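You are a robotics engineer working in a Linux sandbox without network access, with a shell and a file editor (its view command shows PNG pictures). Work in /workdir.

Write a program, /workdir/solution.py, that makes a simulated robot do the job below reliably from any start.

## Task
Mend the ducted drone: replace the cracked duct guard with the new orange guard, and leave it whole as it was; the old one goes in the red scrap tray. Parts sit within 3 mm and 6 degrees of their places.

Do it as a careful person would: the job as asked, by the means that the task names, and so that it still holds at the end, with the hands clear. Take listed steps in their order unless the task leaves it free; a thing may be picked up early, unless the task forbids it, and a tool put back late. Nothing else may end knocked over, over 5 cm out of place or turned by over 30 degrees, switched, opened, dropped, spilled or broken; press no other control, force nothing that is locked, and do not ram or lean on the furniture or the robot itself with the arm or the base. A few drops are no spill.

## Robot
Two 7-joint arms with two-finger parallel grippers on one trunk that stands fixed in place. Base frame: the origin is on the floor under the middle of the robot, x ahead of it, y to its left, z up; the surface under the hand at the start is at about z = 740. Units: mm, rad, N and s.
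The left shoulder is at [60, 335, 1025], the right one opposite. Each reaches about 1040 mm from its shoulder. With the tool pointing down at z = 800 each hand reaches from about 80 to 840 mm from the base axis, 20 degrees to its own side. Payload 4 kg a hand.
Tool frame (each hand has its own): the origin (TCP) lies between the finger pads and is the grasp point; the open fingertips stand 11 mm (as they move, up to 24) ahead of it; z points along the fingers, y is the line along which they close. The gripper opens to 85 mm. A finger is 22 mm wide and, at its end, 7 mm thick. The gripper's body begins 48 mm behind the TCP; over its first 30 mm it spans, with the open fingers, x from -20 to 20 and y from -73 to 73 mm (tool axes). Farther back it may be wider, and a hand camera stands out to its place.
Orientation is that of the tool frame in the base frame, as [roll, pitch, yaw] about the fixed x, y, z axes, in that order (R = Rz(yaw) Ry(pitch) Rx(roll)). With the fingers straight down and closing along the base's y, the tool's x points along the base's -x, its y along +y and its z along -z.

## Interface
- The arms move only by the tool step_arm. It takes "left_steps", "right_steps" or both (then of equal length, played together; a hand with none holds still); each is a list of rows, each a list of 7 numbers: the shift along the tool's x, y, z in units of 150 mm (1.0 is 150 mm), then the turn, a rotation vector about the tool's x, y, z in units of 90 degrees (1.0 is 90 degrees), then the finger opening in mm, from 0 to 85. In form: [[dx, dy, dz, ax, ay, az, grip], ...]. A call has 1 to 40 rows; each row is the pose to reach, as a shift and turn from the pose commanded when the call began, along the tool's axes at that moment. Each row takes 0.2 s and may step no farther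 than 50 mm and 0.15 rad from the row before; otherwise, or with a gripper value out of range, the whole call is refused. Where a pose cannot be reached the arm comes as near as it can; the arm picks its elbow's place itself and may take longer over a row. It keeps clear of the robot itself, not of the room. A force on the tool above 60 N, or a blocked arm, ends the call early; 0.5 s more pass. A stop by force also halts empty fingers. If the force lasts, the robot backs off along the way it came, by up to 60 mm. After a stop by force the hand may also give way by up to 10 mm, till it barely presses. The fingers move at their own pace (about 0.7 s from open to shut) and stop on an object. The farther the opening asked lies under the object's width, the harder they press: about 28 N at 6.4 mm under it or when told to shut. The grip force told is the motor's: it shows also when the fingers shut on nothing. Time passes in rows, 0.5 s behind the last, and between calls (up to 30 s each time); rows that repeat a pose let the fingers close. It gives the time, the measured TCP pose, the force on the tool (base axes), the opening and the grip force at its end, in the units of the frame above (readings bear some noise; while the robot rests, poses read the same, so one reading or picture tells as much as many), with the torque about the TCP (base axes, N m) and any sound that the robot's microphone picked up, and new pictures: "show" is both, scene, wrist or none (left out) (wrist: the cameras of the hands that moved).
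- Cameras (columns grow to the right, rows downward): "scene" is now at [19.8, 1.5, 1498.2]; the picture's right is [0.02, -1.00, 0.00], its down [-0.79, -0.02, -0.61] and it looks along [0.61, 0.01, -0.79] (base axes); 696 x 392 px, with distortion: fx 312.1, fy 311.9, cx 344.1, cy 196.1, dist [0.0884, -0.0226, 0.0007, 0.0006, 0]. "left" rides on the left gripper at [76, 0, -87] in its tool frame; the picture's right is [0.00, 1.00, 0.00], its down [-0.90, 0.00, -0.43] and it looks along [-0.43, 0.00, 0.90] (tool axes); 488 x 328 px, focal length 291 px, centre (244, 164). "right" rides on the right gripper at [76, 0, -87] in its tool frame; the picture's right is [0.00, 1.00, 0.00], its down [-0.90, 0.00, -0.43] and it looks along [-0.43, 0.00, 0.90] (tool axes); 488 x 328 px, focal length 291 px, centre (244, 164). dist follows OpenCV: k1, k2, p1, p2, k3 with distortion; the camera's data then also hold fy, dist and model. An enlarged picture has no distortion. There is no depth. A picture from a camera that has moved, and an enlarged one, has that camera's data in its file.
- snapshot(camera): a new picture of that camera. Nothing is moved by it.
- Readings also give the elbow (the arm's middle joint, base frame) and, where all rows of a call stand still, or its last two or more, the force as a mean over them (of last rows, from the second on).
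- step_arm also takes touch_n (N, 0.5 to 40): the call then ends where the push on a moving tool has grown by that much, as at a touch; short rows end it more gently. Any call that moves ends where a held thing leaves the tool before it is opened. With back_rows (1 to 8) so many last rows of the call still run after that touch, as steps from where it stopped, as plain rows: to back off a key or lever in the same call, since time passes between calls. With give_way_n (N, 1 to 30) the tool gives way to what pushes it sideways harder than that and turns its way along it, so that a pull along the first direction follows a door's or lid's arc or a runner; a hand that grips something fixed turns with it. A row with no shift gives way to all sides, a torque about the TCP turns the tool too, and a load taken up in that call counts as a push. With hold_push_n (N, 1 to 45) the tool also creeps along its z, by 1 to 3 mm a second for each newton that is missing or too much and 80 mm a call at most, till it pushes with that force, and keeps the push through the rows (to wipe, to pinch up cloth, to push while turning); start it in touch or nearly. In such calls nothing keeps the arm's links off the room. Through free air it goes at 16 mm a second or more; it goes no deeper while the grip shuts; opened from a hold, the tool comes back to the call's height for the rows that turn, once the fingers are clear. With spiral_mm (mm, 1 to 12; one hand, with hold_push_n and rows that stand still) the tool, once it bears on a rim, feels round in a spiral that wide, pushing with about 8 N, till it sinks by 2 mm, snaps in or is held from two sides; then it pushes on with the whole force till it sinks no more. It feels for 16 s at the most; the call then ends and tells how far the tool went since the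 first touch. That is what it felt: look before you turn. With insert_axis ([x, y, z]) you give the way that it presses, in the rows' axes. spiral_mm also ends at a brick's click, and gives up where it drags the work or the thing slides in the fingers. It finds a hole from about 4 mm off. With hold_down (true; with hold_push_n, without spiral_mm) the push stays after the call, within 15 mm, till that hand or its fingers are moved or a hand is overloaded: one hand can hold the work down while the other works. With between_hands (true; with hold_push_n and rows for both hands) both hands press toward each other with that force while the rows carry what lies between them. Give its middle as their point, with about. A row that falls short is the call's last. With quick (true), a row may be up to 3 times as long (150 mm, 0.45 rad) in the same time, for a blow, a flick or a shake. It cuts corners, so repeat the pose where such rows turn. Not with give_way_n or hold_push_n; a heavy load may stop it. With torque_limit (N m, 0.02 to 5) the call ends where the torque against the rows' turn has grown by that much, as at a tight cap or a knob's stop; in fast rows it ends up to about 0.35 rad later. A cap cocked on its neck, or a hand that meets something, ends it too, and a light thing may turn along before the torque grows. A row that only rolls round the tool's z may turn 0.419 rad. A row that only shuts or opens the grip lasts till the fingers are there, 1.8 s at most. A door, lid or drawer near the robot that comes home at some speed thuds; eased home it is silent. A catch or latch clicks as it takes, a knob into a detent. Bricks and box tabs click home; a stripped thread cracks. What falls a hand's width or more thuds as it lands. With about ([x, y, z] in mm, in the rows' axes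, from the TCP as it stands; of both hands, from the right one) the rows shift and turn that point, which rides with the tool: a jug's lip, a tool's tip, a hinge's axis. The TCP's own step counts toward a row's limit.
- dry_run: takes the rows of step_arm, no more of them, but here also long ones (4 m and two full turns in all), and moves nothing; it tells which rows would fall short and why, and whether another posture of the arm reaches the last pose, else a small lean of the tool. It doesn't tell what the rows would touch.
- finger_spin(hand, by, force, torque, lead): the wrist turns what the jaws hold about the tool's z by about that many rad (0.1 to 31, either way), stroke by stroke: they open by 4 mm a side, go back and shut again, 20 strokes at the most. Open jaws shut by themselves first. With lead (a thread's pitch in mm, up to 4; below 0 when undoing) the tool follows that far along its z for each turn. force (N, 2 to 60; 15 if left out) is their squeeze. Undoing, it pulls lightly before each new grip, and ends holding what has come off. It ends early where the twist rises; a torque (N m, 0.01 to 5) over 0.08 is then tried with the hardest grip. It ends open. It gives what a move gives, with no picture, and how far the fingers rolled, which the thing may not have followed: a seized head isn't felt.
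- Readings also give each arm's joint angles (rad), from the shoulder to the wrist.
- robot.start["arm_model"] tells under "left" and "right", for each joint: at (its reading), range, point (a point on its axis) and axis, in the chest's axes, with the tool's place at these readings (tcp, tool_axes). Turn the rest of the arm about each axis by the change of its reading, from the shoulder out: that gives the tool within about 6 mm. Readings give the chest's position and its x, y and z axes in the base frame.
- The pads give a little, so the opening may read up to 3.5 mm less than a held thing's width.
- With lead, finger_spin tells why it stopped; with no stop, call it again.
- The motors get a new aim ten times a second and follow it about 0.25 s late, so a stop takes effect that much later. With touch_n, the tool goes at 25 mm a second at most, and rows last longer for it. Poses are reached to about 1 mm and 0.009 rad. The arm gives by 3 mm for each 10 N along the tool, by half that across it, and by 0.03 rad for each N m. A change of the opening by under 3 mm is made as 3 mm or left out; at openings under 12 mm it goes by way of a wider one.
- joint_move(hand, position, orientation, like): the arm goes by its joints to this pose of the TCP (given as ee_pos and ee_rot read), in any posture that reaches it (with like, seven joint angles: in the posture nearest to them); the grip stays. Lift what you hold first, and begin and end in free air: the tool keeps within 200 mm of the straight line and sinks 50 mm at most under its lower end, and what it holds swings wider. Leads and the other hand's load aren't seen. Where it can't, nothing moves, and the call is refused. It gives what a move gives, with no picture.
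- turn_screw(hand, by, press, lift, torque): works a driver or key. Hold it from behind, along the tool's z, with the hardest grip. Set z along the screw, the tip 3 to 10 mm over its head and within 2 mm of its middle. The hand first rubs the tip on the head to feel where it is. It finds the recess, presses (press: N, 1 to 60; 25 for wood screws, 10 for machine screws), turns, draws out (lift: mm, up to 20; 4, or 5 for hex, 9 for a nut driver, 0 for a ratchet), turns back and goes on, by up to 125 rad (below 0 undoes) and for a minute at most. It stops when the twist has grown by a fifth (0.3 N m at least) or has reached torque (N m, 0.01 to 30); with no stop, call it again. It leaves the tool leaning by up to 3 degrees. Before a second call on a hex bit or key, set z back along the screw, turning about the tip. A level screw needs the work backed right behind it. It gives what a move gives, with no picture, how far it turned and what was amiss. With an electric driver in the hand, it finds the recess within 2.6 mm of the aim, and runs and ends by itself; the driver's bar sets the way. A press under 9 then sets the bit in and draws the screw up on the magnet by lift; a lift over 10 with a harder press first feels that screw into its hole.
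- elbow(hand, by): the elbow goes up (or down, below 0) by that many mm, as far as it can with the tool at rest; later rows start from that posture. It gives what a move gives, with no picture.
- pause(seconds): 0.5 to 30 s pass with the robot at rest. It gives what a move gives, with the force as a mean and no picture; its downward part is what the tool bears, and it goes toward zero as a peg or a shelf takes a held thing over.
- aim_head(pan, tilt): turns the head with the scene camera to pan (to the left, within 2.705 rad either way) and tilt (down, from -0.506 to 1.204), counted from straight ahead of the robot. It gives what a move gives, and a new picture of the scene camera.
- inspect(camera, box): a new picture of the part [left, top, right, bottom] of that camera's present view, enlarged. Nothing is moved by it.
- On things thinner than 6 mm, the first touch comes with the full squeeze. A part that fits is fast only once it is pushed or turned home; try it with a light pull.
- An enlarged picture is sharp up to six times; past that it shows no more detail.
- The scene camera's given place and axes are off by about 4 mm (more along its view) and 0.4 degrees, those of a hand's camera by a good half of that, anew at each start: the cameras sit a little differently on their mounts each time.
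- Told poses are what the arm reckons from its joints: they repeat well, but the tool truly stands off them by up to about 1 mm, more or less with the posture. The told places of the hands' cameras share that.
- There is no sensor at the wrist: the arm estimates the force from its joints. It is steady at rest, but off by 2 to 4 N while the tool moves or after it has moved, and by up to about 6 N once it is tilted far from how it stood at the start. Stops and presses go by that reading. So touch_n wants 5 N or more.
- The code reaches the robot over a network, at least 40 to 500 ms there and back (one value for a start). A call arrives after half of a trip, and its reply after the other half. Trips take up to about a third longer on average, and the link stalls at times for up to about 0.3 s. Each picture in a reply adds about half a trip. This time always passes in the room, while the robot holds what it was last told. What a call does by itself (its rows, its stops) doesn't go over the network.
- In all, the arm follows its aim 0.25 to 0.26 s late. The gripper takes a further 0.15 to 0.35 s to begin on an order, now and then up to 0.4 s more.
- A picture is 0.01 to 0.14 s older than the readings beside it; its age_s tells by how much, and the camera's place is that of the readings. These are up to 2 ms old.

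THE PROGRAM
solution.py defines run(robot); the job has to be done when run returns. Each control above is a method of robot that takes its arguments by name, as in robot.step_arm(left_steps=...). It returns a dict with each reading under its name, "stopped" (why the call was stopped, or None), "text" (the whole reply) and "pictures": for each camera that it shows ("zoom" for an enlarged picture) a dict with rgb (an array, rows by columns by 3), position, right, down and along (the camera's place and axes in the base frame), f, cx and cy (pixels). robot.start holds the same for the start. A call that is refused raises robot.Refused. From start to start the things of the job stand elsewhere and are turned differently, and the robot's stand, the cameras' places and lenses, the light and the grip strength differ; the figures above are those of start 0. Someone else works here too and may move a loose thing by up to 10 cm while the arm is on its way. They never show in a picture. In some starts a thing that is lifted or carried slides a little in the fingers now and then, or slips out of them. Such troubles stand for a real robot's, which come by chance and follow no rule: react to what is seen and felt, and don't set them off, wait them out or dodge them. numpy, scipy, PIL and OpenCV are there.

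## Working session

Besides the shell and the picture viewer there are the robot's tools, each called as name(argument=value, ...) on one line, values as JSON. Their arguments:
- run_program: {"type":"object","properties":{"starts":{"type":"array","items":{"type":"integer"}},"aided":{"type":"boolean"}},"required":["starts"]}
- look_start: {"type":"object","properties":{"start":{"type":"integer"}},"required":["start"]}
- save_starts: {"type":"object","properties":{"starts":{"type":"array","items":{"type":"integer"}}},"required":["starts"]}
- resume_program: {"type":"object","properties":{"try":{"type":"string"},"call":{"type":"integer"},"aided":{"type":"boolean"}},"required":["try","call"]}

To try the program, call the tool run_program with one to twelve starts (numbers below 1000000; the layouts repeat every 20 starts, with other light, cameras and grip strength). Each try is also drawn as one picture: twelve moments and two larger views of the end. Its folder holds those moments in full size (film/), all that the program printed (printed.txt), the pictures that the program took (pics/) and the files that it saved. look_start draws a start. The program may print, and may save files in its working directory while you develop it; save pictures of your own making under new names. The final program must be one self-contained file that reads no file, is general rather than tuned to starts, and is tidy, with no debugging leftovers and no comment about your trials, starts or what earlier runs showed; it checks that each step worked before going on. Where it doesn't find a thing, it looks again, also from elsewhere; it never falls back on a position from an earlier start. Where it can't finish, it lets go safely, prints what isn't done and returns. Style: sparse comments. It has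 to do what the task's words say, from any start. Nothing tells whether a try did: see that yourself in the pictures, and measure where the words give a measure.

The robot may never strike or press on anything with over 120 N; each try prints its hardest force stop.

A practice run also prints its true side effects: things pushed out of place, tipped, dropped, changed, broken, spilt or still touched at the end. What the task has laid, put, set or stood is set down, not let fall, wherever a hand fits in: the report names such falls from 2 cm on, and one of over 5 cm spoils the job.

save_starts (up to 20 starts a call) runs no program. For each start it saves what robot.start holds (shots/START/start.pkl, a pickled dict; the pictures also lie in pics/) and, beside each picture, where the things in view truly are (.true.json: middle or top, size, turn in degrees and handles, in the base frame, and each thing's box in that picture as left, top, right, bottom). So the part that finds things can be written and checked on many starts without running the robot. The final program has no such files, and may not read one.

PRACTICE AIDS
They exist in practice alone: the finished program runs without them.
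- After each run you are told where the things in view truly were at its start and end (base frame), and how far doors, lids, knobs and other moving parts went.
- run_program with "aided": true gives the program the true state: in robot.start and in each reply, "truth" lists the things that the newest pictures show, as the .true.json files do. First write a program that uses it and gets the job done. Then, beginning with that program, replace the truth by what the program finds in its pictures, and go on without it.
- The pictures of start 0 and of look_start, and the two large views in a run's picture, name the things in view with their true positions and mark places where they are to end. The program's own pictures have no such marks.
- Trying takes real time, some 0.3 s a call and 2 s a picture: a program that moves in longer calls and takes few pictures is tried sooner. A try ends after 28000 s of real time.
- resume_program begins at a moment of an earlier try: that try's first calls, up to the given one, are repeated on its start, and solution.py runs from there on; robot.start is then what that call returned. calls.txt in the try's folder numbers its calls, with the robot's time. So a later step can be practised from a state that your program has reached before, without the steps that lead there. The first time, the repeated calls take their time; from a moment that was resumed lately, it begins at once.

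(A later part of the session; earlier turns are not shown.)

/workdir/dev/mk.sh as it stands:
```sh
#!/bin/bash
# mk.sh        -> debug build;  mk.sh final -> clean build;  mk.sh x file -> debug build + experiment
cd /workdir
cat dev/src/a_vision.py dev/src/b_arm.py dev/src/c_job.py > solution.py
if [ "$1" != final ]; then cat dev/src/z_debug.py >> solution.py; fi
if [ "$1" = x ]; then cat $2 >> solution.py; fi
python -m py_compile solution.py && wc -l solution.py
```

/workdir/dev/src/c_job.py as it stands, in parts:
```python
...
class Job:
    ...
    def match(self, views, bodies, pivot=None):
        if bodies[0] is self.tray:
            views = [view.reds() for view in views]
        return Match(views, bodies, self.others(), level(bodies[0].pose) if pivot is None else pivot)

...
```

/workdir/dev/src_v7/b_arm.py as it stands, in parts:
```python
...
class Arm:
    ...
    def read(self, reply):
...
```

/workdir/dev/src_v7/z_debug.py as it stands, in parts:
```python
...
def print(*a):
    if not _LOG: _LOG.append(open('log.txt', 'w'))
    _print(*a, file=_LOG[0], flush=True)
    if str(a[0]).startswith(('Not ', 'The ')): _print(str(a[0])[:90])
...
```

run_program(starts=[75,76,69,72,66,19,18,78,79,80,81,82], aided=true)

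```text
start 75: the program ran to its end; ended at 429 s after 243 calls; force stops 0; side effects: none; picture: runs/031_start75/film.png
truly, at the start (base frame, mm): orange guard middle [603.0, 81.0, 760.0], turned -158.0 degrees; green propeller middle [665.0, -162.0, 803.0], turned -90.0 degrees; white propeller middle [665.0, -72.0, 803.0], turned -90.0 degrees; green propeller middle [575.0, -72.0, 803.0], turned -90.0 degrees; white propeller middle [575.0, -162.0, 803.0], turned -90.0 degrees; blue camera canopy middle [620.0, -110.0, 815.0], turned -90.0 degrees; cracked duct guard middle [620.0, -110.0, 793.0], turned -90.0 degrees; red scrap tray top [625.0, -360.0, 752.0], turned -90.0 degrees; red scrap tray middle [625.0, -360.0, 759.0], turned -90.0 degrees; ducted drone middle [620.0, -110.0, 778.0], turned -90.0 degrees; beige repair board middle [655.0, -110.0, 744.0], turned -90.0 degrees
truly, at the end (base frame, mm): orange guard middle [621.0, -110.0, 793.0], turned -179.0 degrees; green propeller middle [666.0, -161.0, 803.0], turned -90.0 degrees; white propeller middle [665.0, -71.0, 803.0], turned -90.0 degrees; green propeller middle [575.0, -72.0, 803.0], turned -90.0 degrees; white propeller middle [576.0, -162.0, 803.0], turned -90.0 degrees; blue camera canopy middle [621.0, -110.0, 815.0], turned -91.0 degrees; cracked duct guard middle [627.0, -360.0, 764.0], turned -90.0 degrees; red scrap tray top [625.0, -360.0, 752.0], turned -90.0 degrees; green swab tube middle [475.0, 605.0, 780.0], turned -90.0 degrees; red scrap tray middle [625.0, -360.0, 759.0], turned -90.0 degrees; blue spray bottle middle [475.0, 670.0, 787.0], turned -90.0 degrees; ducted drone middle [621.0, -110.0, 778.0], turned -90.0 degrees

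start 76: the program ran to its end; ended at 415 s after 261 calls; force stops 0; side effects: none; picture: runs/031_start76/film.png
truly, at the start (base frame, mm): orange guard middle [577.0, 307.0, 760.0], turned 101.0 degrees; green propeller middle [715.0, -12.0, 803.0], turned -90.0 degrees; white propeller middle [715.0, 78.0, 803.0], turned -90.0 degrees; green propeller middle [625.0, 78.0, 803.0], turned -90.0 degrees; white propeller middle [625.0, -12.0, 803.0], turned -90.0 degrees; blue camera canopy middle [670.0, 40.0, 815.0], turned -90.0 degrees; cracked duct guard middle [670.0, 40.0, 793.0], turned -90.0 degrees; red scrap tray top [675.0, -210.0, 752.0], turned -90.0 degrees; red scrap tray middle [675.0, -210.0, 759.0], turned -90.0 degrees; ducted drone middle [670.0, 40.0, 778.0], turned -90.0 degrees; beige repair board middle [705.0, 40.0, 744.0], turned -90.0 degrees
truly, at the end (base frame, mm): orange guard middle [670.0, 40.0, 793.0], turned 90.0 degrees; green propeller middle [716.0, -12.0, 803.0], turned -90.0 degrees; white propeller middle [716.0, 78.0, 803.0], turned -90.0 degrees; green propeller middle [626.0, 78.0, 803.0], turned -90.0 degrees; white propeller middle [626.0, -12.0, 803.0], turned -90.0 degrees; blue camera canopy middle [671.0, 40.0, 815.0], turned -89.0 degrees; cracked duct guard middle [677.0, -209.0, 764.0], turned -90.0 degrees; red scrap tray top [675.0, -210.0, 752.0], turned -90.0 degrees; red scrap tray middle [675.0, -210.0, 759.0], turned -90.0 degrees

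start 69: the program ran to its end; ended at 374 s after 258 calls; force stops 0; side effects: none; picture: runs/031_start69/film.png
truly, at the start (base frame, mm): orange guard middle [597.0, 242.0, 760.0], turned -45.0 degrees; green propeller middle [615.0, -62.0, 803.0], turned -90.0 degrees; white propeller middle [615.0, 28.0, 803.0], turned -90.0 degrees; green propeller middle [525.0, 28.0, 803.0], turned -90.0 degrees; white propeller middle [525.0, -62.0, 803.0], turned -90.0 degrees; blue camera canopy middle [570.0, -10.0, 815.0], turned -90.0 degrees; cracked duct guard middle [570.0, -10.0, 793.0], turned -90.0 degrees; red scrap tray top [575.0, -260.0, 752.0], turned -90.0 degrees; red scrap tray middle [575.0, -260.0, 759.0], turned -90.0 degrees; ducted drone middle [570.0, -10.0, 778.0], turned -90.0 degrees; beige repair board middle [605.0, -10.0, 744.0], turned -90.0 degrees
truly, at the end (base frame, mm): orange guard middle [571.0, -10.0, 793.0], turned -90.0 degrees; green propeller middle [616.0, -62.0, 803.0], turned -90.0 degrees; white propeller middle [615.0, 28.0, 803.0], turned -90.0 degrees; green propeller middle [525.0, 28.0, 803.0], turned -90.0 degrees; white propeller middle [526.0, -62.0, 803.0], turned -90.0 degrees; blue camera canopy middle [570.0, -10.0, 815.0], turned -89.0 degrees; cracked duct guard middle [576.0, -259.0, 764.0], turned -90.0 degrees; red scrap tray top [575.0, -260.0, 752.0], turned -90.0 degrees; red scrap tray middle [575.0, -260.0, 759.0], turned -90.0 degrees; green swab tube middle [425.0, 705.0, 780.0], turned -90.0 degrees; blue spray bottle middle [425.0, 770.0, 787.0], turned -90.0 degrees

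start 72: the program ran to its end; ended at 397 s after 249 calls; force stops 0; side effects: none; picture: runs/031_start72/film.png
truly, at the start (base frame, mm): orange guard middle [598.0, 270.0, 760.0], turned 170.0 degrees; green propeller middle [665.0, -112.0, 803.0], turned -90.0 degrees; white propeller middle [665.0, -22.0, 803.0], turned -90.0 degrees; green propeller middle [575.0, -22.0, 803.0], turned -90.0 degrees; white propeller middle [575.0, -112.0, 803.0], turned -90.0 degrees; blue camera canopy middle [620.0, -60.0, 815.0], turned -90.0 degrees; cracked duct guard middle [620.0, -60.0, 793.0], turned -90.0 degrees; red scrap tray top [625.0, -310.0, 752.0], turned -90.0 degrees; red scrap tray middle [625.0, -310.0, 759.0], turned -90.0 degrees; ducted drone middle [620.0, -60.0, 778.0], turned -90.0 degrees; beige repair board middle [655.0, -60.0, 744.0], turned -90.0 degrees
truly, at the end (base frame, mm): orange guard middle [621.0, -59.0, 793.0], turned 180.0 degrees; green propeller middle [666.0, -111.0, 803.0], turned -90.0 degrees; white propeller middle [666.0, -21.0, 803.0], turned -91.0 degrees; green propeller middle [576.0, -21.0, 803.0], turned -90.0 degrees; white propeller middle [576.0, -111.0, 803.0], turned -90.0 degrees; blue camera canopy middle [621.0, -59.0, 815.0], turned -90.0 degrees; cracked duct guard middle [627.0, -309.0, 764.0], turned -90.0 degrees; red scrap tray top [625.0, -310.0, 752.0], turned -90.0 degrees; red scrap tray middle [625.0, -310.0, 759.0], turned -90.0 degrees; green swab tube middle [475.0, 655.0, 780.0], turned -90.0 degrees; blue spray bottle middle [475.0, 720.0, 787.0], turned -90.0 degrees

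start 66: the program ran to its end; ended at 409 s after 274 calls; force stops 0; side effects: none; picture: runs/031_start66/film.png
truly, at the start (base frame, mm): orange guard middle [591.0, 291.0, 760.0], turned 137.0 degrees; green propeller middle [615.0, -12.0, 803.0], turned -90.0 degrees; white propeller middle [615.0, 78.0, 803.0], turned -90.0 degrees; green propeller middle [525.0, 78.0, 803.0], turned -90.0 degrees; white propeller middle [525.0, -12.0, 803.0], turned -90.0 degrees; blue camera canopy middle [570.0, 40.0, 815.0], turned -90.0 degrees; cracked duct guard middle [570.0, 40.0, 793.0], turned -90.0 degrees; red scrap tray top [575.0, -210.0, 752.0], turned -90.0 degrees; red scrap tray middle [575.0, -210.0, 759.0], turned -90.0 degrees; ducted drone middle [570.0, 40.0, 778.0], turned -90.0 degrees; beige repair board middle [605.0, 40.0, 744.0], turned -90.0 degrees
truly, at the end (base frame, mm): orange guard middle [571.0, 40.0, 793.0], turned 90.0 degrees; green propeller middle [616.0, -12.0, 803.0], turned -90.0 degrees; white propeller middle [616.0, 78.0, 803.0], turned -90.0 degrees; green propeller middle [526.0, 78.0, 803.0], turned -90.0 degrees; white propeller middle [526.0, -12.0, 803.0], turned -90.0 degrees; blue camera canopy middle [571.0, 40.0, 815.0], turned -91.0 degrees; cracked duct guard middle [578.0, -210.0, 764.0], turned -90.0 degrees; red scrap tray top [575.0, -210.0, 752.0], turned -90.0 degrees; red scrap tray middle [575.0, -210.0, 759.0], turned -90.0 degrees; green swab tube middle [425.0, 755.0, 780.0], turned -90.0 degrees; ducted drone middle [571.0, 40.0, 778.0], turned -90.0 degrees

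start 19: the program ran to its end; ended at 476 s after 258 calls; force stops 0; side effects: none; picture: runs/031_start19/film.png
truly, at the start (base frame, mm): orange guard middle [582.0, 262.0, 760.0], turned 152.0 degrees; green propeller middle [615.0, -62.0, 803.0], turned -90.0 degrees; white propeller middle [615.0, 28.0, 803.0], turned -90.0 degrees; green propeller middle [525.0, 28.0, 803.0], turned -90.0 degrees; white propeller middle [525.0, -62.0, 803.0], turned -90.0 degrees; blue camera canopy middle [570.0, -10.0, 815.0], turned -90.0 degrees; cracked duct guard middle [570.0, -10.0, 793.0], turned -90.0 degrees; red scrap tray top [575.0, -260.0, 752.0], turned -90.0 degrees; red scrap tray middle [575.0, -260.0, 759.0], turned -90.0 degrees; ducted drone middle [570.0, -10.0, 778.0], turned -90.0 degrees; beige repair board middle [605.0, -10.0, 744.0], turned -90.0 degrees
truly, at the end (base frame, mm): orange guard middle [572.0, -9.0, 793.0], turned 90.0 degrees; green propeller middle [616.0, -61.0, 803.0], turned -90.0 degrees; white propeller middle [616.0, 29.0, 803.0], turned -90.0 degrees; green propeller middle [526.0, 29.0, 803.0], turned -90.0 degrees; white propeller middle [526.0, -61.0, 803.0], turned -90.0 degrees; blue camera canopy middle [571.0, -9.0, 815.0], turned -89.0 degrees; cracked duct guard middle [577.0, -259.0, 764.0], turned -90.0 degrees; red scrap tray top [575.0, -260.0, 752.0], turned -90.0 degrees; red scrap tray middle [575.0, -260.0, 759.0], turned -90.0 degrees; green swab tube middle [425.0, 705.0, 780.0], turned -90.0 degrees

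start 18: the program ran to its end; ended at 471 s after 259 calls; force stops 0; side effects: none; picture: runs/031_start18/film.png
truly, at the start (base frame, mm): orange guard middle [508.0, 240.0, 760.0], turned -109.0 degrees; green propeller middle [615.0, -62.0, 803.0], turned -90.0 degrees; white propeller middle [615.0, 28.0, 803.0], turned -90.0 degrees; green propeller middle [525.0, 28.0, 803.0], turned -90.0 degrees; white propeller middle [525.0, -62.0, 803.0], turned -90.0 degrees; blue camera canopy middle [570.0, -10.0, 815.0], turned -90.0 degrees; cracked duct guard middle [570.0, -10.0, 793.0], turned -90.0 degrees; red scrap tray top [575.0, -260.0, 752.0], turned -90.0 degrees; red scrap tray middle [575.0, -260.0, 759.0], turned -90.0 degrees; ducted drone middle [570.0, -10.0, 778.0], turned -90.0 degrees; beige repair board middle [605.0, -10.0, 744.0], turned -90.0 degrees
truly, at the end (base frame, mm): orange guard middle [571.0, -11.0, 793.0], turned 180.0 degrees; green propeller middle [616.0, -62.0, 803.0], turned -90.0 degrees; white propeller middle [616.0, 28.0, 803.0], turned -90.0 degrees; green propeller middle [526.0, 28.0, 803.0], turned -90.0 degrees; white propeller middle [526.0, -62.0, 803.0], turned -90.0 degrees; blue camera canopy middle [571.0, -10.0, 815.0], turned -91.0 degrees; cracked duct guard middle [576.0, -261.0, 764.0], turned -90.0 degrees; red scrap tray top [575.0, -260.0, 752.0], turned -90.0 degrees; red scrap tray middle [575.0, -260.0, 759.0], turned -90.0 degrees; green swab tube middle [425.0, 705.0, 780.0], turned -90.0 degrees

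start 78: the program ran to its end; ended at 381 s after 247 calls; force stops 0; side effects: none; picture: runs/031_start78/film.png
truly, at the start (base frame, mm): orange guard middle [508.0, 240.0, 760.0], turned -109.0 degrees; green propeller middle [615.0, -62.0, 803.0], turned -90.0 degrees; white propeller middle [615.0, 28.0, 803.0], turned -90.0 degrees; green propeller middle [525.0, 28.0, 803.0], turned -90.0 degrees; white propeller middle [525.0, -62.0, 803.0], turned -90.0 degrees; blue camera canopy middle [570.0, -10.0, 815.0], turned -90.0 degrees; cracked duct guard middle [570.0, -10.0, 793.0], turned -90.0 degrees; red scrap tray top [575.0, -260.0, 752.0], turned -90.0 degrees; red scrap tray middle [575.0, -260.0, 759.0], turned -90.0 degrees; ducted drone middle [570.0, -10.0, 778.0], turned -90.0 degrees; beige repair board middle [605.0, -10.0, 744.0], turned -90.0 degrees
truly, at the end (base frame, mm): orange guard middle [571.0, -9.0, 793.0], turned -180.0 degrees; green propeller middle [616.0, -61.0, 803.0], turned -90.0 degrees; white propeller middle [615.0, 29.0, 803.0], turned -90.0 degrees; green propeller middle [526.0, 29.0, 803.0], turned -90.0 degrees; white propeller middle [526.0, -61.0, 803.0], turned -90.0 degrees; blue camera canopy middle [571.0, -9.0, 815.0], turned -89.0 degrees; cracked duct guard middle [576.0, -259.0, 764.0], turned -90.0 degrees; red scrap tray top [575.0, -260.0, 752.0], turned -90.0 degrees; red scrap tray middle [575.0, -260.0, 759.0], turned -90.0 degrees; green swab tube middle [425.0, 705.0, 780.0], turned -90.0 degrees

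start 79: the program ran to its end; ended at 475 s after 286 calls; force stops 0; side effects: none; picture: runs/031_start79/film.png
truly, at the start (base frame, mm): orange guard middle [582.0, 262.0, 760.0], turned 152.0 degrees; green propeller middle [615.0, -62.0, 803.0], turned -90.0 degrees; white propeller middle [615.0, 28.0, 803.0], turned -90.0 degrees; green propeller middle [525.0, 28.0, 803.0], turned -90.0 degrees; white propeller middle [525.0, -62.0, 803.0], turned -90.0 degrees; blue camera canopy middle [570.0, -10.0, 815.0], turned -90.0 degrees; cracked duct guard middle [570.0, -10.0, 793.0], turned -90.0 degrees; red scrap tray top [575.0, -260.0, 752.0], turned -90.0 degrees; red scrap tray middle [575.0, -260.0, 759.0], turned -90.0 degrees; ducted drone middle [570.0, -10.0, 778.0], turned -90.0 degrees; beige repair board middle [605.0, -10.0, 744.0], turned -90.0 degrees
truly, at the end (base frame, mm): orange guard middle [571.0, -10.0, 793.0], turned 90.0 degrees; green propeller middle [616.0, -61.0, 803.0], turned -90.0 degrees; white propeller middle [616.0, 29.0, 803.0], turned -90.0 degrees; green propeller middle [526.0, 29.0, 803.0], turned -90.0 degrees; white propeller middle [526.0, -61.0, 803.0], turned -90.0 degrees; blue camera canopy middle [571.0, -9.0, 815.0], turned -89.0 degrees; cracked duct guard middle [577.0, -260.0, 764.0], turned -90.0 degrees; red scrap tray top [575.0, -260.0, 752.0], turned -90.0 degrees; red scrap tray middle [575.0, -260.0, 759.0], turned -90.0 degrees; green swab tube middle [425.0, 705.0, 780.0], turned -90.0 degrees; blue spray bottle middle [425.0, 770.0, 787.0], turned -90.0 degrees

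start 80: the program ran to its end; ended at 390 s after 263 calls; force stops 0; side effects: none; picture: runs/031_start80/film.png
truly, at the start (base frame, mm): orange guard middle [664.0, 227.0, 760.0], turned -121.0 degrees; green propeller middle [615.0, -62.0, 803.0], turned -90.0 degrees; white propeller middle [615.0, 28.0, 803.0], turned -90.0 degrees; green propeller middle [525.0, 28.0, 803.0], turned -90.0 degrees; white propeller middle [525.0, -62.0, 803.0], turned -90.0 degrees; blue camera canopy middle [570.0, -10.0, 815.0], turned -90.0 degrees; cracked duct guard middle [570.0, -10.0, 793.0], turned -90.0 degrees; red scrap tray top [575.0, -260.0, 752.0], turned -90.0 degrees; red scrap tray middle [575.0, -260.0, 759.0], turned -90.0 degrees; ducted drone middle [570.0, -10.0, 778.0], turned -90.0 degrees; beige repair board middle [605.0, -10.0, 744.0], turned -90.0 degrees
truly, at the end (base frame, mm): orange guard middle [571.0, -9.0, 793.0], turned 180.0 degrees; green propeller middle [616.0, -61.0, 803.0], turned -90.0 degrees; white propeller middle [616.0, 29.0, 803.0], turned -90.0 degrees; green propeller middle [526.0, 29.0, 803.0], turned -90.0 degrees; white propeller middle [526.0, -61.0, 803.0], turned -90.0 degrees; blue camera canopy middle [571.0, -9.0, 815.0], turned -91.0 degrees; cracked duct guard middle [577.0, -259.0, 764.0], turned -90.0 degrees; red scrap tray top [575.0, -260.0, 752.0], turned -90.0 degrees; red scrap tray middle [575.0, -260.0, 759.0], turned -90.0 degrees; green swab tube middle [425.0, 705.0, 780.0], turned -90.0 degrees

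start 81: the program ran to its end; ended at 401 s after 266 calls; force stops 0; side effects: none; picture: runs/031_start81/film.png
truly, at the start (base frame, mm): orange guard middle [495.0, 288.0, 760.0], turned 154.0 degrees; green propeller middle [615.0, -62.0, 803.0], turned -90.0 degrees; white propeller middle [615.0, 28.0, 803.0], turned -90.0 degrees; green propeller middle [525.0, 28.0, 803.0], turned -90.0 degrees; white propeller middle [525.0, -62.0, 803.0], turned -90.0 degrees; blue camera canopy middle [570.0, -10.0, 815.0], turned -90.0 degrees; cracked duct guard middle [570.0, -10.0, 793.0], turned -90.0 degrees; red scrap tray top [575.0, -260.0, 752.0], turned -90.0 degrees; ducted drone middle [570.0, -10.0, 778.0], turned -90.0 degrees; red scrap tray middle [575.0, -260.0, 759.0], turned -90.0 degrees; beige repair board middle [605.0, -10.0, 744.0], turned -90.0 degrees
truly, at the end (base frame, mm): orange guard middle [571.0, -9.0, 793.0], turned 90.0 degrees; green propeller middle [616.0, -61.0, 803.0], turned -90.0 degrees; white propeller middle [616.0, 29.0, 803.0], turned -90.0 degrees; green propeller middle [526.0, 29.0, 803.0], turned -90.0 degrees; white propeller middle [526.0, -61.0, 803.0], turned -90.0 degrees; blue camera canopy middle [571.0, -9.0, 815.0], turned -90.0 degrees; cracked duct guard middle [576.0, -260.0, 764.0], turned -90.0 degrees; red scrap tray top [575.0, -260.0, 752.0], turned -90.0 degrees; red scrap tray middle [575.0, -260.0, 759.0], turned -90.0 degrees; green swab tube middle [425.0, 705.0, 780.0], turned -90.0 degrees; blue spray bottle middle [425.0, 770.0, 787.0], turned -90.0 degrees

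start 82: the program ran to its end; ended at 407 s after 261 calls; force stops 0; side effects: none; picture: runs/031_start82/film.png
truly, at the start (base frame, mm): orange guard middle [590.0, 238.0, 760.0], turned 159.0 degrees; green propeller middle [715.0, -112.0, 803.0], turned -90.0 degrees; white propeller middle [715.0, -22.0, 803.0], turned -90.0 degrees; green propeller middle [625.0, -22.0, 803.0], turned -90.0 degrees; white propeller middle [625.0, -112.0, 803.0], turned -90.0 degrees; blue camera canopy middle [670.0, -60.0, 815.0], turned -90.0 degrees; cracked duct guard middle [670.0, -60.0, 793.0], turned -90.0 degrees; red scrap tray top [675.0, -310.0, 752.0], turned -90.0 degrees; red scrap tray middle [675.0, -310.0, 759.0], turned -90.0 degrees; ducted drone middle [670.0, -60.0, 778.0], turned -90.0 degrees
truly, at the end (base frame, mm): orange guard middle [671.0, -59.0, 793.0], turned 90.0 degrees; green propeller middle [716.0, -110.0, 803.0], turned -90.0 degrees; white propeller middle [716.0, -20.0, 803.0], turned -90.0 degrees; green propeller middle [626.0, -21.0, 803.0], turned -90.0 degrees; white propeller middle [626.0, -111.0, 803.0], turned -90.0 degrees; blue camera canopy middle [671.0, -59.0, 815.0], turned -89.0 degrees; cracked duct guard middle [677.0, -310.0, 764.0], turned -90.0 degrees; red scrap tray top [675.0, -310.0, 752.0], turned -90.0 degrees; green swab tube middle [525.0, 655.0, 780.0], turned -90.0 degrees; red scrap tray middle [675.0, -310.0, 759.0], turned -90.0 degrees; blue spray bottle middle [525.0, 720.0, 787.0], turned -90.0 degrees
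```

```bash
cd /workdir && cat > dev/health.py <<'E'
import sys,re,glob,numpy as np,collections
Q=collections.defaultdict(list)
for f in sorted(glob.glob('runs/%s_*/log.txt'%sys.argv[1])):
    L=open(f).read().split('\n'); name=f.split('/')[1]; notes=[]; ph=''; F=[]
    for i,l in enumerate(L):
        if l.startswith('=='): ph=l.split()[1]
        if l.startswith(('Once','Not','The ','DROP')): notes.append(l[:80].replace('Once more, as ','! '))
        if l.startswith('== recover'):
            t=eval(l[l.index('['):]); notes.append(str(sorted({(tuple(int(v) for v in c),int(k)) for c,z,y,k in t if c[2]!=803 or k})))
        if l.startswith('SPIRAL'): notes.append('spiral')
        if l.startswith('REFUSED'): notes.append('refused')
        m=re.match(r'\s+m(\d+) @\d+ (.*?)\+(\d+) q=([\d.]+) .*step=(\[.*?\])',l)
        if m:
            st=np.array(eval(m[5]))
            if ph in('pick','park','scrap','fit','set_down','view_from_above','unseated') : Q[ph,m[2],m[3]!='0'].append((float(m[4]),name[9:]+'/'+m[1]))
            if ph in('pick','park','scrap','fit','set_down') and float(m[4])>.4 and (np.abs(st[:3]).max()>(14 if m[2] in('orange guard','scrap tray') and ph in('pick','scrap') else 3.5) or abs(st[4])>4): notes.append(f'{ph} m{m[1]} {m[2]} {np.round(st).tolist()}')
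    print(name,L[-2].split()[1] if L[-2].startswith('#') else '',sum(l.startswith('== search') for l in L)-3,'; '.join(notes))
if len(sys.argv)>2:
  for k,v in sorted(Q.items()): v.sort(); print(k,len(v),'med %.2f'%v[len(v)//2][0],v[:4])
E
python dev/health.py 031 q
```

```text
031_start18 t=470.6 0 scrap m45 cracked guard [1.0, 0.0, 4.0, 0.0, 1.0, 0.0]
031_start19 t=475.6 0 
031_start66 t=409.0 2 
031_start69 t=373.6 0 
031_start72 t=396.6 0 scrap m47 cracked guard [0.0, -0.0, 4.0, 0.0, 1.0, -0.0]; scrap m48 cracked guard [0.0, -0.0, 4.0, 0.0, 1.0, -0.0]; spiral
031_start75 t=428.7 0 park m25 canopy [-0.0, 0.0, 4.0, -0.0, -0.0, -0.0]
031_start76 t=414.7 1 
031_start78 t=381.4 0 
031_start79 t=474.7 0 ! the green propeller slipped out of the fingers; [((384, 23, 748), 0), ((430, 122, 750), 13)]
031_start80 t=389.9 1 
031_start81 t=400.9 2 
031_start82 t=406.6 0 
('fit', 'canopy', False) 24 med 0.82 [(0.73, '75/76'), (0.75, '79/98'), (0.77, '81/79'), (0.79, '66/83')]
('fit', 'drone', False) 12 med 0.56 [(0.46, '18/52'), (0.48, '79/59'), (0.48, '82/54'), (0.49, '19/54')]
('fit', 'drone', True) 67 med 0.69 [(0.58, '79/87'), (0.61, '81/65'), (0.62, '79/95'), (0.62, '81/80')]
('fit', 'green propeller', False) 60 med 0.72 [(0.31, '79/72'), (0.31, '79/73'), (0.35, '80/68'), (0.36, '80/69')]
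('fit', 'orange guard', False) 26 med 0.72 [(0.61, '19/55'), (0.64, '82/55'), (0.66, '19/56'), (0.66, '82/56')]
('fit', 'white propeller', False) 68 med 0.75 [(0.32, '18/58'), (0.32, '18/59'), (0.34, '79/90'), (0.34, '79/91')]
('park', 'canopy', False) 12 med 0.82 [(0.71, '75/25'), (0.76, '18/21'), (0.77, '66/21'), (0.81, '19/21')]
('park', 'green propeller', False) 24 med 0.74 [(0.66, '79/40'), (0.7, '69/29'), (0.7, '81/33'), (0.71, '19/33')]
('park', 'white propeller', False) 24 med 0.76 [(0.65, '69/37'), (0.67, '69/25'), (0.67, '79/26'), (0.67, '79/44')]
('pick', 'canopy', False) 25 med 0.73 [(0.0, '66/79'), (0.0, '66/80'), (0.59, '79/21'), (0.63, '66/20')]
('pick', 'cracked guard', False) 12 med 0.67 [(0.64, '76/44'), (0.65, '19/40'), (0.65, '69/40'), (0.65, '79/47')]
('pick', 'drone', True) 72 med 0.68 [(0.58, '79/20'), (0.59, '19/39'), (0.59, '76/43'), (0.6, '79/46')]
('pick', 'green propeller', False) 49 med 0.78 [(0.0, '81/67'), (0.2, '81/68'), (0.71, '72/32'), (0.71, '79/29')]
('pick', 'orange guard', False) 35 med 0.74 [(0.0, '66/46'), (0.0, '81/48'), (0.08, '80/47'), (0.12, '66/47')]
('pick', 'white propeller', False) 49 med 0.80 [(0.1, '76/61'), (0.16, '76/62'), (0.68, '18/24'), (0.68, '19/24')]
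('scrap', 'cracked guard', False) 52 med 0.64 [(0.59, '19/41'), (0.59, '19/42'), (0.6, '69/41'), (0.6, '69/42')]
('scrap', 'scrap tray', False) 12 med 0.98 [(0.81, '79/53'), (0.95, '72/51'), (0.97, '75/48'), (0.97, '80/45')]
('set_down', 'canopy', False) 12 med 0.77 [(0.74, '69/22'), (0.75, '72/26'), (0.76, '75/26'), (0.76, '80/22')]
('set_down', 'cracked guard', False) 12 med 0.75 [(0.69, '19/48'), (0.69, '69/47'), (0.7, '72/52'), (0.71, '81/46')]
('set_down', 'green propeller', False) 24 med 0.83 [(0.79, '18/34'), (0.79, '66/34'), (0.79, '72/34'), (0.79, '82/38')]
('set_down', 'white propeller', False) 24 med 0.86 [(0.79, '19/38'), (0.79, '72/42'), (0.8, '72/30'), (0.82, '75/42')]
('view_from_above', 'canopy', False) 24 med 0.72 [(0.65, '79/111'), (0.65, '79/6'), (0.66, '72/5'), (0.68, '18/90')]
('view_from_above', 'cracked guard', False) 12 med 0.80 [(0.73, '19/80'), (0.75, '72/84'), (0.78, '75/79'), (0.78, '79/101')]
('view_from_above', 'drone', False) 24 med 0.60 [(0.49, '79/105'), (0.5, '81/85'), (0.51, '66/89'), (0.51, '75/82')]
('view_from_above', 'drone', True) 39 med 0.65 [(0.17, '75/4'), (0.47, '79/4'), (0.49, '75/5'), (0.49, '79/5')]
('view_from_above', 'green propeller', False) 72 med 0.66 [(0.0, '18/12'), (0.0, '18/6'), (0.0, '19/12'), (0.0, '19/6')]
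('view_from_above', 'orange guard', False) 24 med 0.74 [(0.65, '19/84'), (0.67, '72/88'), (0.69, '79/106'), (0.7, '18/56')]
('view_from_above', 'scrap tray', False) 13 med 0.99 [(0.0, '79/102'), (0.96, '72/85'), (0.97, '18/82'), (0.97, '79/103')]
('view_from_above', 'white propeller', False) 72 med 0.68 [(0.24, '75/13'), (0.27, '79/12'), (0.27, '81/11'), (0.28, '82/11')]
```

```bash
cd /workdir && cat dev/mkdrop.sh; cat dev/x_drop.py 2>/dev/null || ls dev
```

```text
#!/bin/bash
# mkdrop.sh p pguard tumble [extra file]
(echo; echo "PROB, PGUARD, TUMBLE = $1, $2, $3"; cat /workdir/dev/drop.py $4) > /tmp/drop_x.py; /workdir/dev/mk.sh x /tmp/drop_x.py
base.py
bench.py
brief.py
drop.py
drops.py
ed.py
geo.py
health.py
log.sh
mk.sh
mkdrop.sh
mont.py
mv.py
replay.py
slides.py
src
src_v1
src_v2
src_v3
src_v4
src_v5
src_v6
src_v7
vis.py
x_flip.py
```

```bash
cd /workdir && cat dev/drop.py
```

```text
# ---- drop injection
_DROP = dict(p=PROB, left={}, rng=None)
_travel = Arm.travel
def _drop_travel(s, goal, floor, grip=None, gently=False):
    if _DROP['rng'] is None: _DROP['rng'] = np.random.default_rng(int(abs(s.robot.start['left_ee_pos'][0] * 10 + s.robot.start['pictures']['scene']['f'] * 1000)))
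    rng = _DROP['rng']; part = s.load; job = _JOB[0]
    if part and norm((goal - s.aim)[:2, 3]) > 100:
        key = (id(part), job.new in job.seated)
        if key not in _DROP['left']:
            _DROP['left'][key] = 1
            if rng.random() < (PGUARD if part.kind is GUARD else _DROP['p']):
                a, b = raised(s.aim, max(floor - s.aim[2, 3], 0)), raised(goal, floor - goal[2, 3])
                f = rng.uniform(0.02, 0.7)
                if gap(a, job.frame.pose) > gap(b, job.frame.pose): f = 1 - f
                if TUMBLE and part.kind.snaps:
                    x, y = job.frame.pose[:2, 3]
                    s.go(a, pose(x - 165, y + 0 * s.side, 850) @ DOWN, pace=25)
                    s.go(pose(x - 165, y, 850, roll=-s.side * rng.uniform(65, 80), yaw=0) @ pose(yaw=rng.uniform(-60, 0)) @ DOWN, contact=True)
                else:
                    s.go(a, between(a, b, f), pace=25)
                g = s.grip; at = part.pose
                s.load = None
                s.go(grip=part.grip.width + 40 * TUMBLE + 8, wait=3, contact=True)
                if TUMBLE: s.go(s.aim @ pose(z=-40), wait=3, contact=True)
                s.go(grip=g, wait=3, contact=True)
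                print('DROP', part.name, 'f=%.2f' % f, _r((inv(job.frame.pose) @ at)[:3, 3], 0))
                raise Trouble('drop ' + part.name)
    return _travel(s, goal, floor, grip, gently)
Arm.travel = _drop_travel
_JOB = []
_jinit = Job.__init__
def _drop_init(s, robot): _JOB.append(s); _jinit(s, robot)
Job.__init__ = _drop_init
```

```bash
cd /workdir && rm -rf dev/src_v8 && cp -r dev/src dev/src_v8 && dev/mkdrop.sh 0.2 0.5 0
```

```text
1607 solution.py
```

run_program(starts=[83,84,85,86,87,88,89,90,91,95], aided=true)

```text
start 83: the program ran to its end; ended at 3548 s after 690 calls; force stops 0; side effects: none; picture: runs/032_start83/film.png
truly, at the start (base frame, mm): orange guard middle [465.0, 342.0, 760.0], turned -153.0 degrees; green propeller middle [615.0, 38.0, 803.0], turned -90.0 degrees; white propeller middle [615.0, 128.0, 803.0], turned -90.0 degrees; green propeller middle [525.0, 128.0, 803.0], turned -90.0 degrees; white propeller middle [525.0, 38.0, 803.0], turned -90.0 degrees; blue camera canopy middle [570.0, 90.0, 815.0], turned -90.0 degrees; cracked duct guard middle [570.0, 90.0, 793.0], turned -90.0 degrees; red scrap tray top [575.0, -160.0, 752.0], turned -90.0 degrees; red scrap tray middle [575.0, -160.0, 759.0], turned -90.0 degrees; ducted drone middle [570.0, 90.0, 778.0], turned -90.0 degrees; beige repair board middle [605.0, 90.0, 744.0], turned -90.0 degrees
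truly, at the end (base frame, mm): orange guard middle [465.0, 342.0, 760.0], turned -153.0 degrees; green propeller middle [204.0, 56.0, 748.0], turned -85.0 degrees; white propeller middle [615.0, 128.0, 803.0], turned -90.0 degrees; green propeller middle [366.0, 184.0, 748.0], turned -90.0 degrees; white propeller middle [387.0, 43.0, 748.0], turned -90.0 degrees; blue camera canopy middle [385.0, 121.0, 754.0], turned -90.0 degrees; cracked duct guard middle [570.0, 90.0, 793.0], turned -90.0 degrees; red scrap tray top [575.0, -160.0, 752.0], turned -90.0 degrees; red scrap tray middle [575.0, -160.0, 759.0], turned -90.0 degrees; ducted drone middle [570.0, 90.0, 778.0], turned -90.0 degrees; beige repair board middle [605.0, 90.0, 744.0], turned -90.0 degrees
Not done, as the green propeller could not be brought to its place. Still to do: put the c

start 84: the program ran to its end; ended at 619 s after 341 calls; force stops 0; side effects: none; picture: runs/032_start84/film.png
truly, at the start (base frame, mm): orange guard middle [568.0, 157.0, 760.0], turned 136.0 degrees; green propeller middle [715.0, -112.0, 803.0], turned -90.0 degrees; white propeller middle [715.0, -22.0, 803.0], turned -90.0 degrees; green propeller middle [625.0, -22.0, 803.0], turned -90.0 degrees; white propeller middle [625.0, -112.0, 803.0], turned -90.0 degrees; blue camera canopy middle [670.0, -60.0, 815.0], turned -90.0 degrees; cracked duct guard middle [670.0, -60.0, 793.0], turned -90.0 degrees; red scrap tray top [675.0, -310.0, 752.0], turned -90.0 degrees; red scrap tray middle [675.0, -310.0, 759.0], turned -90.0 degrees; ducted drone middle [670.0, -60.0, 778.0], turned -90.0 degrees; beige repair board middle [705.0, -60.0, 744.0], turned -90.0 degrees
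truly, at the end (base frame, mm): orange guard middle [671.0, -59.0, 793.0], turned 90.0 degrees; green propeller middle [716.0, -111.0, 803.0], turned -90.0 degrees; white propeller middle [716.0, -21.0, 803.0], turned -90.0 degrees; green propeller middle [626.0, -21.0, 803.0], turned -90.0 degrees; white propeller middle [626.0, -111.0, 803.0], turned -90.0 degrees; blue camera canopy middle [671.0, -59.0, 815.0], turned -90.0 degrees; cracked duct guard middle [675.0, -309.0, 764.0], turned -90.0 degrees; red scrap tray top [675.0, -310.0, 752.0], turned -90.0 degrees; green swab tube middle [525.0, 655.0, 780.0], turned -90.0 degrees; red scrap tray middle [675.0, -310.0, 759.0], turned -90.0 degrees; blue spray bottle middle [525.0, 720.0, 787.0], turned -90.0 degrees

start 85: the program ran to its end; ended at 1347 s after 502 calls; force stops 0; side effects: d guard old was dropped, not set down; picture: runs/032_start85/film.png
truly, at the start (base frame, mm): orange guard middle [591.0, 230.0, 760.0], turned -49.0 degrees; green propeller middle [715.0, -62.0, 803.0], turned -90.0 degrees; white propeller middle [715.0, 28.0, 803.0], turned -90.0 degrees; green propeller middle [625.0, 28.0, 803.0], turned -90.0 degrees; white propeller middle [625.0, -62.0, 803.0], turned -90.0 degrees; blue camera canopy middle [670.0, -10.0, 815.0], turned -90.0 degrees; cracked duct guard middle [670.0, -10.0, 793.0], turned -90.0 degrees; red scrap tray top [675.0, -260.0, 752.0], turned -90.0 degrees; ducted drone middle [670.0, -10.0, 778.0], turned -90.0 degrees; red scrap tray middle [675.0, -260.0, 759.0], turned -90.0 degrees; beige repair board middle [705.0, -10.0, 744.0], turned -90.0 degrees
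truly, at the end (base frame, mm): orange guard middle [591.0, 230.0, 760.0], turned -49.0 degrees; green propeller middle [475.0, -197.0, 748.0], turned -89.0 degrees; white propeller middle [355.0, -244.0, 753.0], turned 57.0 degrees; green propeller middle [485.0, 24.0, 748.0], turned -90.0 degrees; white propeller middle [486.0, -116.0, 748.0], turned -90.0 degrees; blue camera canopy middle [485.0, -40.0, 754.0], turned -90.0 degrees; cracked duct guard middle [527.0, -417.0, 769.0], turned 24.0 degrees; red scrap tray top [675.0, -260.0, 752.0], turned -90.0 degrees; red scrap tray middle [675.0, -260.0, 759.0], turned -90.0 degrees; green swab tube middle [525.0, 705.0, 780.0], turned -90.0 degrees
Not done, as the white propeller could not be brought to its place. Still to do: put the c

start 86: the program ran to its end; ended at 448 s after 285 calls; force stops 0; side effects: none; picture: runs/032_start86/film.png
truly, at the start (base frame, mm): orange guard middle [591.0, 291.0, 760.0], turned 137.0 degrees; green propeller middle [615.0, -12.0, 803.0], turned -90.0 degrees; white propeller middle [615.0, 78.0, 803.0], turned -90.0 degrees; green propeller middle [525.0, 78.0, 803.0], turned -90.0 degrees; white propeller middle [525.0, -12.0, 803.0], turned -90.0 degrees; blue camera canopy middle [570.0, 40.0, 815.0], turned -90.0 degrees; cracked duct guard middle [570.0, 40.0, 793.0], turned -90.0 degrees; red scrap tray top [575.0, -210.0, 752.0], turned -90.0 degrees; red scrap tray middle [575.0, -210.0, 759.0], turned -90.0 degrees; ducted drone middle [570.0, 40.0, 778.0], turned -90.0 degrees; beige repair board middle [605.0, 40.0, 744.0], turned -90.0 degrees
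truly, at the end (base frame, mm): orange guard middle [571.0, 40.0, 793.0], turned 90.0 degrees; green propeller middle [616.0, -12.0, 803.0], turned -89.0 degrees; white propeller middle [616.0, 78.0, 803.0], turned -90.0 degrees; green propeller middle [526.0, 78.0, 803.0], turned -90.0 degrees; white propeller middle [526.0, -12.0, 803.0], turned -91.0 degrees; blue camera canopy middle [571.0, 40.0, 815.0], turned -90.0 degrees; cracked duct guard middle [577.0, -209.0, 764.0], turned -90.0 degrees; red scrap tray top [575.0, -210.0, 752.0], turned -90.0 degrees; red scrap tray middle [575.0, -210.0, 759.0], turned -90.0 degrees; green swab tube middle [425.0, 755.0, 780.0], turned -90.0 degrees; ducted drone middle [571.0, 40.0, 778.0], turned -90.0 degrees

start 87: the program ran to its end; ended at 2239 s after 464 calls; force stops 0; side effects: none; picture: runs/032_start87/film.png
truly, at the start (base frame, mm): orange guard middle [549.0, 249.0, 760.0], turned 139.0 degrees; green propeller middle [615.0, -62.0, 803.0], turned -90.0 degrees; white propeller middle [615.0, 28.0, 803.0], turned -90.0 degrees; green propeller middle [525.0, 28.0, 803.0], turned -90.0 degrees; white propeller middle [525.0, -62.0, 803.0], turned -90.0 degrees; blue camera canopy middle [570.0, -10.0, 815.0], turned -90.0 degrees; cracked duct guard middle [570.0, -10.0, 793.0], turned -90.0 degrees; red scrap tray top [575.0, -260.0, 752.0], turned -90.0 degrees; ducted drone middle [570.0, -10.0, 778.0], turned -90.0 degrees; beige repair board middle [605.0, -10.0, 744.0], turned -90.0 degrees; red scrap tray middle [575.0, -260.0, 759.0], turned -90.0 degrees; drone leaflet middle [901.0, 42.0, 873.0], turned -95.0 degrees
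truly, at the end (base frame, mm): orange guard middle [549.0, 249.0, 760.0], turned 139.0 degrees; green propeller middle [384.0, 103.0, 748.0], turned -89.0 degrees; white propeller middle [549.0, -47.0, 779.0], turned 17.0 degrees; green propeller middle [385.0, 23.0, 748.0], turned -90.0 degrees; white propeller middle [385.0, -116.0, 748.0], turned -91.0 degrees; blue camera canopy middle [385.0, -40.0, 754.0], turned -90.0 degrees; cracked duct guard middle [571.0, -10.0, 793.0], turned -90.0 degrees; red scrap tray top [575.0, -260.0, 752.0], turned -90.0 degrees; red scrap tray middle [575.0, -260.0, 759.0], turned -90.0 degrees; green swab tube middle [425.0, 705.0, 780.0], turned -90.0 degrees
Not done, as the white propeller could not be brought to its place. Still to do: put the c

start 88: the program ran to its end; ended at 445 s after 280 calls; force stops 0; side effects: none; picture: runs/032_start88/film.png
truly, at the start (base frame, mm): orange guard middle [519.0, 364.0, 760.0], turned -121.0 degrees; green propeller middle [615.0, -12.0, 803.0], turned -90.0 degrees; white propeller middle [615.0, 78.0, 803.0], turned -90.0 degrees; green propeller middle [525.0, 78.0, 803.0], turned -90.0 degrees; white propeller middle [525.0, -12.0, 803.0], turned -90.0 degrees; blue camera canopy middle [570.0, 40.0, 815.0], turned -90.0 degrees; cracked duct guard middle [570.0, 40.0, 793.0], turned -90.0 degrees; red scrap tray top [575.0, -210.0, 752.0], turned -90.0 degrees; red scrap tray middle [575.0, -210.0, 759.0], turned -90.0 degrees; ducted drone middle [570.0, 40.0, 778.0], turned -90.0 degrees; beige repair board middle [605.0, 40.0, 744.0], turned -90.0 degrees; drone leaflet middle [889.0, -78.0, 873.0], turned -85.0 degrees
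truly, at the end (base frame, mm): orange guard middle [571.0, 39.0, 793.0], turned 90.0 degrees; green propeller middle [616.0, -12.0, 803.0], turned -90.0 degrees; white propeller middle [616.0, 78.0, 803.0], turned -89.0 degrees; green propeller middle [526.0, 78.0, 803.0], turned -90.0 degrees; white propeller middle [526.0, -12.0, 803.0], turned -90.0 degrees; blue camera canopy middle [571.0, 39.0, 815.0], turned -89.0 degrees; cracked duct guard middle [576.0, -210.0, 764.0], turned -90.0 degrees; red scrap tray top [575.0, -210.0, 752.0], turned -90.0 degrees; red scrap tray middle [575.0, -210.0, 759.0], turned -90.0 degrees; green swab tube middle [425.0, 755.0, 780.0], turned -90.0 degrees; ducted drone middle [571.0, 39.0, 778.0], turned -90.0 degrees

start 89: the program ran to its end; ended at 1277 s after 544 calls; force stops 0; side effects: none; picture: runs/032_start89/film.png
truly, at the start (base frame, mm): orange guard middle [597.0, 242.0, 760.0], turned -45.0 degrees; green propeller middle [615.0, -62.0, 803.0], turned -90.0 degrees; white propeller middle [615.0, 28.0, 803.0], turned -90.0 degrees; green propeller middle [525.0, 28.0, 803.0], turned -90.0 degrees; white propeller middle [525.0, -62.0, 803.0], turned -90.0 degrees; blue camera canopy middle [570.0, -10.0, 815.0], turned -90.0 degrees; cracked duct guard middle [570.0, -10.0, 793.0], turned -90.0 degrees; red scrap tray top [575.0, -260.0, 752.0], turned -90.0 degrees; red scrap tray middle [575.0, -260.0, 759.0], turned -90.0 degrees; ducted drone middle [570.0, -10.0, 778.0], turned -90.0 degrees; beige repair board middle [605.0, -10.0, 744.0], turned -90.0 degrees; drone leaflet middle [921.0, -137.0, 873.0], turned -90.0 degrees
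truly, at the end (base frame, mm): orange guard middle [571.0, -9.0, 793.0], turned -90.0 degrees; green propeller middle [610.0, -51.0, 803.0], turned 150.0 degrees; white propeller middle [616.0, 29.0, 803.0], turned -90.0 degrees; green propeller middle [526.0, 29.0, 803.0], turned -90.0 degrees; white propeller middle [526.0, -61.0, 803.0], turned -90.0 degrees; blue camera canopy middle [571.0, -9.0, 815.0], turned -90.0 degrees; cracked duct guard middle [576.0, -259.0, 764.0], turned 1.0 degrees; red scrap tray top [575.0, -260.0, 752.0], turned -90.0 degrees; red scrap tray middle [575.0, -260.0, 759.0], turned -90.0 degrees; green swab tube middle [425.0, 705.0, 780.0], turned -90.0 degrees; blue spray bottle middle [425.0, 770.0, 787.0], turned -90.0 degrees

start 90: the program ran to its end; ended at 598 s after 245 calls; force stops 0; side effects: none; picture: runs/032_start90/film.png
truly, at the start (base frame, mm): orange guard middle [624.0, 266.0, 760.0], turned 77.0 degrees; green propeller middle [715.0, 38.0, 803.0], turned -90.0 degrees; white propeller middle [715.0, 128.0, 803.0], turned -90.0 degrees; green propeller middle [625.0, 128.0, 803.0], turned -90.0 degrees; white propeller middle [625.0, 38.0, 803.0], turned -90.0 degrees; blue camera canopy middle [670.0, 90.0, 815.0], turned -90.0 degrees; cracked duct guard middle [670.0, 90.0, 793.0], turned -90.0 degrees; red scrap tray top [675.0, -160.0, 752.0], turned -90.0 degrees; red scrap tray middle [675.0, -160.0, 759.0], turned -90.0 degrees; ducted drone middle [670.0, 90.0, 778.0], turned -90.0 degrees; beige repair board middle [705.0, 90.0, 744.0], turned -90.0 degrees
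truly, at the end (base frame, mm): orange guard middle [624.0, 266.0, 760.0], turned 77.0 degrees; green propeller middle [613.0, 52.0, 774.0], turned -114.0 degrees; white propeller middle [373.0, 103.0, 760.0], turned 115.0 degrees; green propeller middle [464.0, 184.0, 748.0], turned -90.0 degrees; white propeller middle [485.0, 46.0, 748.0], turned -91.0 degrees; blue camera canopy middle [486.0, 122.0, 754.0], turned -89.0 degrees; cracked duct guard middle [409.0, 82.0, 755.0], turned -64.0 degrees; red scrap tray top [675.0, -160.0, 752.0], turned -90.0 degrees; red scrap tray middle [675.0, -160.0, 759.0], turned -90.0 degrees
Not done, as the green propeller could not be brought to its place. Still to do: put the c

start 91: the program ran to its end; ended at 707 s after 349 calls; force stops 0; side effects: none; picture: runs/032_start91/film.png
truly, at the start (base frame, mm): orange guard middle [564.0, 201.0, 760.0], turned -143.0 degrees; green propeller middle [665.0, -112.0, 803.0], turned -90.0 degrees; white propeller middle [665.0, -22.0, 803.0], turned -90.0 degrees; green propeller middle [575.0, -22.0, 803.0], turned -90.0 degrees; white propeller middle [575.0, -112.0, 803.0], turned -90.0 degrees; blue camera canopy middle [620.0, -60.0, 815.0], turned -90.0 degrees; cracked duct guard middle [620.0, -60.0, 793.0], turned -90.0 degrees; red scrap tray top [625.0, -310.0, 752.0], turned -90.0 degrees; red scrap tray middle [625.0, -310.0, 759.0], turned -90.0 degrees; ducted drone middle [620.0, -60.0, 778.0], turned -90.0 degrees; beige repair board middle [655.0, -60.0, 744.0], turned -90.0 degrees
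truly, at the end (base frame, mm): orange guard middle [621.0, -60.0, 793.0], turned 91.0 degrees; green propeller middle [660.0, -101.0, 803.0], turned 151.0 degrees; white propeller middle [666.0, -22.0, 803.0], turned -90.0 degrees; green propeller middle [576.0, -22.0, 803.0], turned -90.0 degrees; white propeller middle [576.0, -112.0, 803.0], turned -90.0 degrees; blue camera canopy middle [621.0, -60.0, 815.0], turned -90.0 degrees; cracked duct guard middle [625.0, -313.0, 764.0], turned -89.0 degrees; red scrap tray top [623.0, -313.0, 752.0], turned -89.0 degrees; red scrap tray middle [623.0, -313.0, 759.0], turned -89.0 degrees; green swab tube middle [475.0, 655.0, 780.0], turned -90.0 degrees; blue spray bottle middle [475.0, 720.0, 787.0], turned -90.0 degrees

start 95: the program ran to its end; ended at 47 s after 17 calls; force stops 0; side effects: none; picture: runs/032_start95/film.png
truly, at the start (base frame, mm): orange guard middle [603.0, 81.0, 760.0], turned -158.0 degrees; green propeller middle [665.0, -162.0, 803.0], turned -90.0 degrees; white propeller middle [665.0, -72.0, 803.0], turned -90.0 degrees; green propeller middle [575.0, -72.0, 803.0], turned -90.0 degrees; white propeller middle [575.0, -162.0, 803.0], turned -90.0 degrees; blue camera canopy middle [620.0, -110.0, 815.0], turned -90.0 degrees; cracked duct guard middle [620.0, -110.0, 793.0], turned -90.0 degrees; red scrap tray top [625.0, -360.0, 752.0], turned -90.0 degrees; red scrap tray middle [625.0, -360.0, 759.0], turned -90.0 degrees; ducted drone middle [620.0, -110.0, 778.0], turned -90.0 degrees; beige repair board middle [655.0, -110.0, 744.0], turned -90.0 degrees
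truly, at the end (base frame, mm): orange guard middle [603.0, 81.0, 760.0], turned -158.0 degrees; green propeller middle [665.0, -162.0, 803.0], turned -90.0 degrees; white propeller middle [665.0, -72.0, 803.0], turned -90.0 degrees; green propeller middle [575.0, -72.0, 803.0], turned -90.0 degrees; white propeller middle [575.0, -162.0, 803.0], turned -90.0 degrees; blue camera canopy middle [620.0, -110.0, 815.0], turned -90.0 degrees; cracked duct guard middle [620.0, -110.0, 793.0], turned -90.0 degrees; red scrap tray top [625.0, -360.0, 752.0], turned -90.0 degrees; green swab tube middle [475.0, 605.0, 780.0], turned -90.0 degrees; red scrap tray middle [625.0, -360.0, 759.0], turned -90.0 degrees; blue spray bottle middle [475.0, 670.0, 787.0], turned -90.0 degrees; ducted drone middle [620.0, -110.0, 778.0], turned -90.0 degrees
Not done, as the drone's canopy and propellers are not all to be seen. Still to do: put th
```

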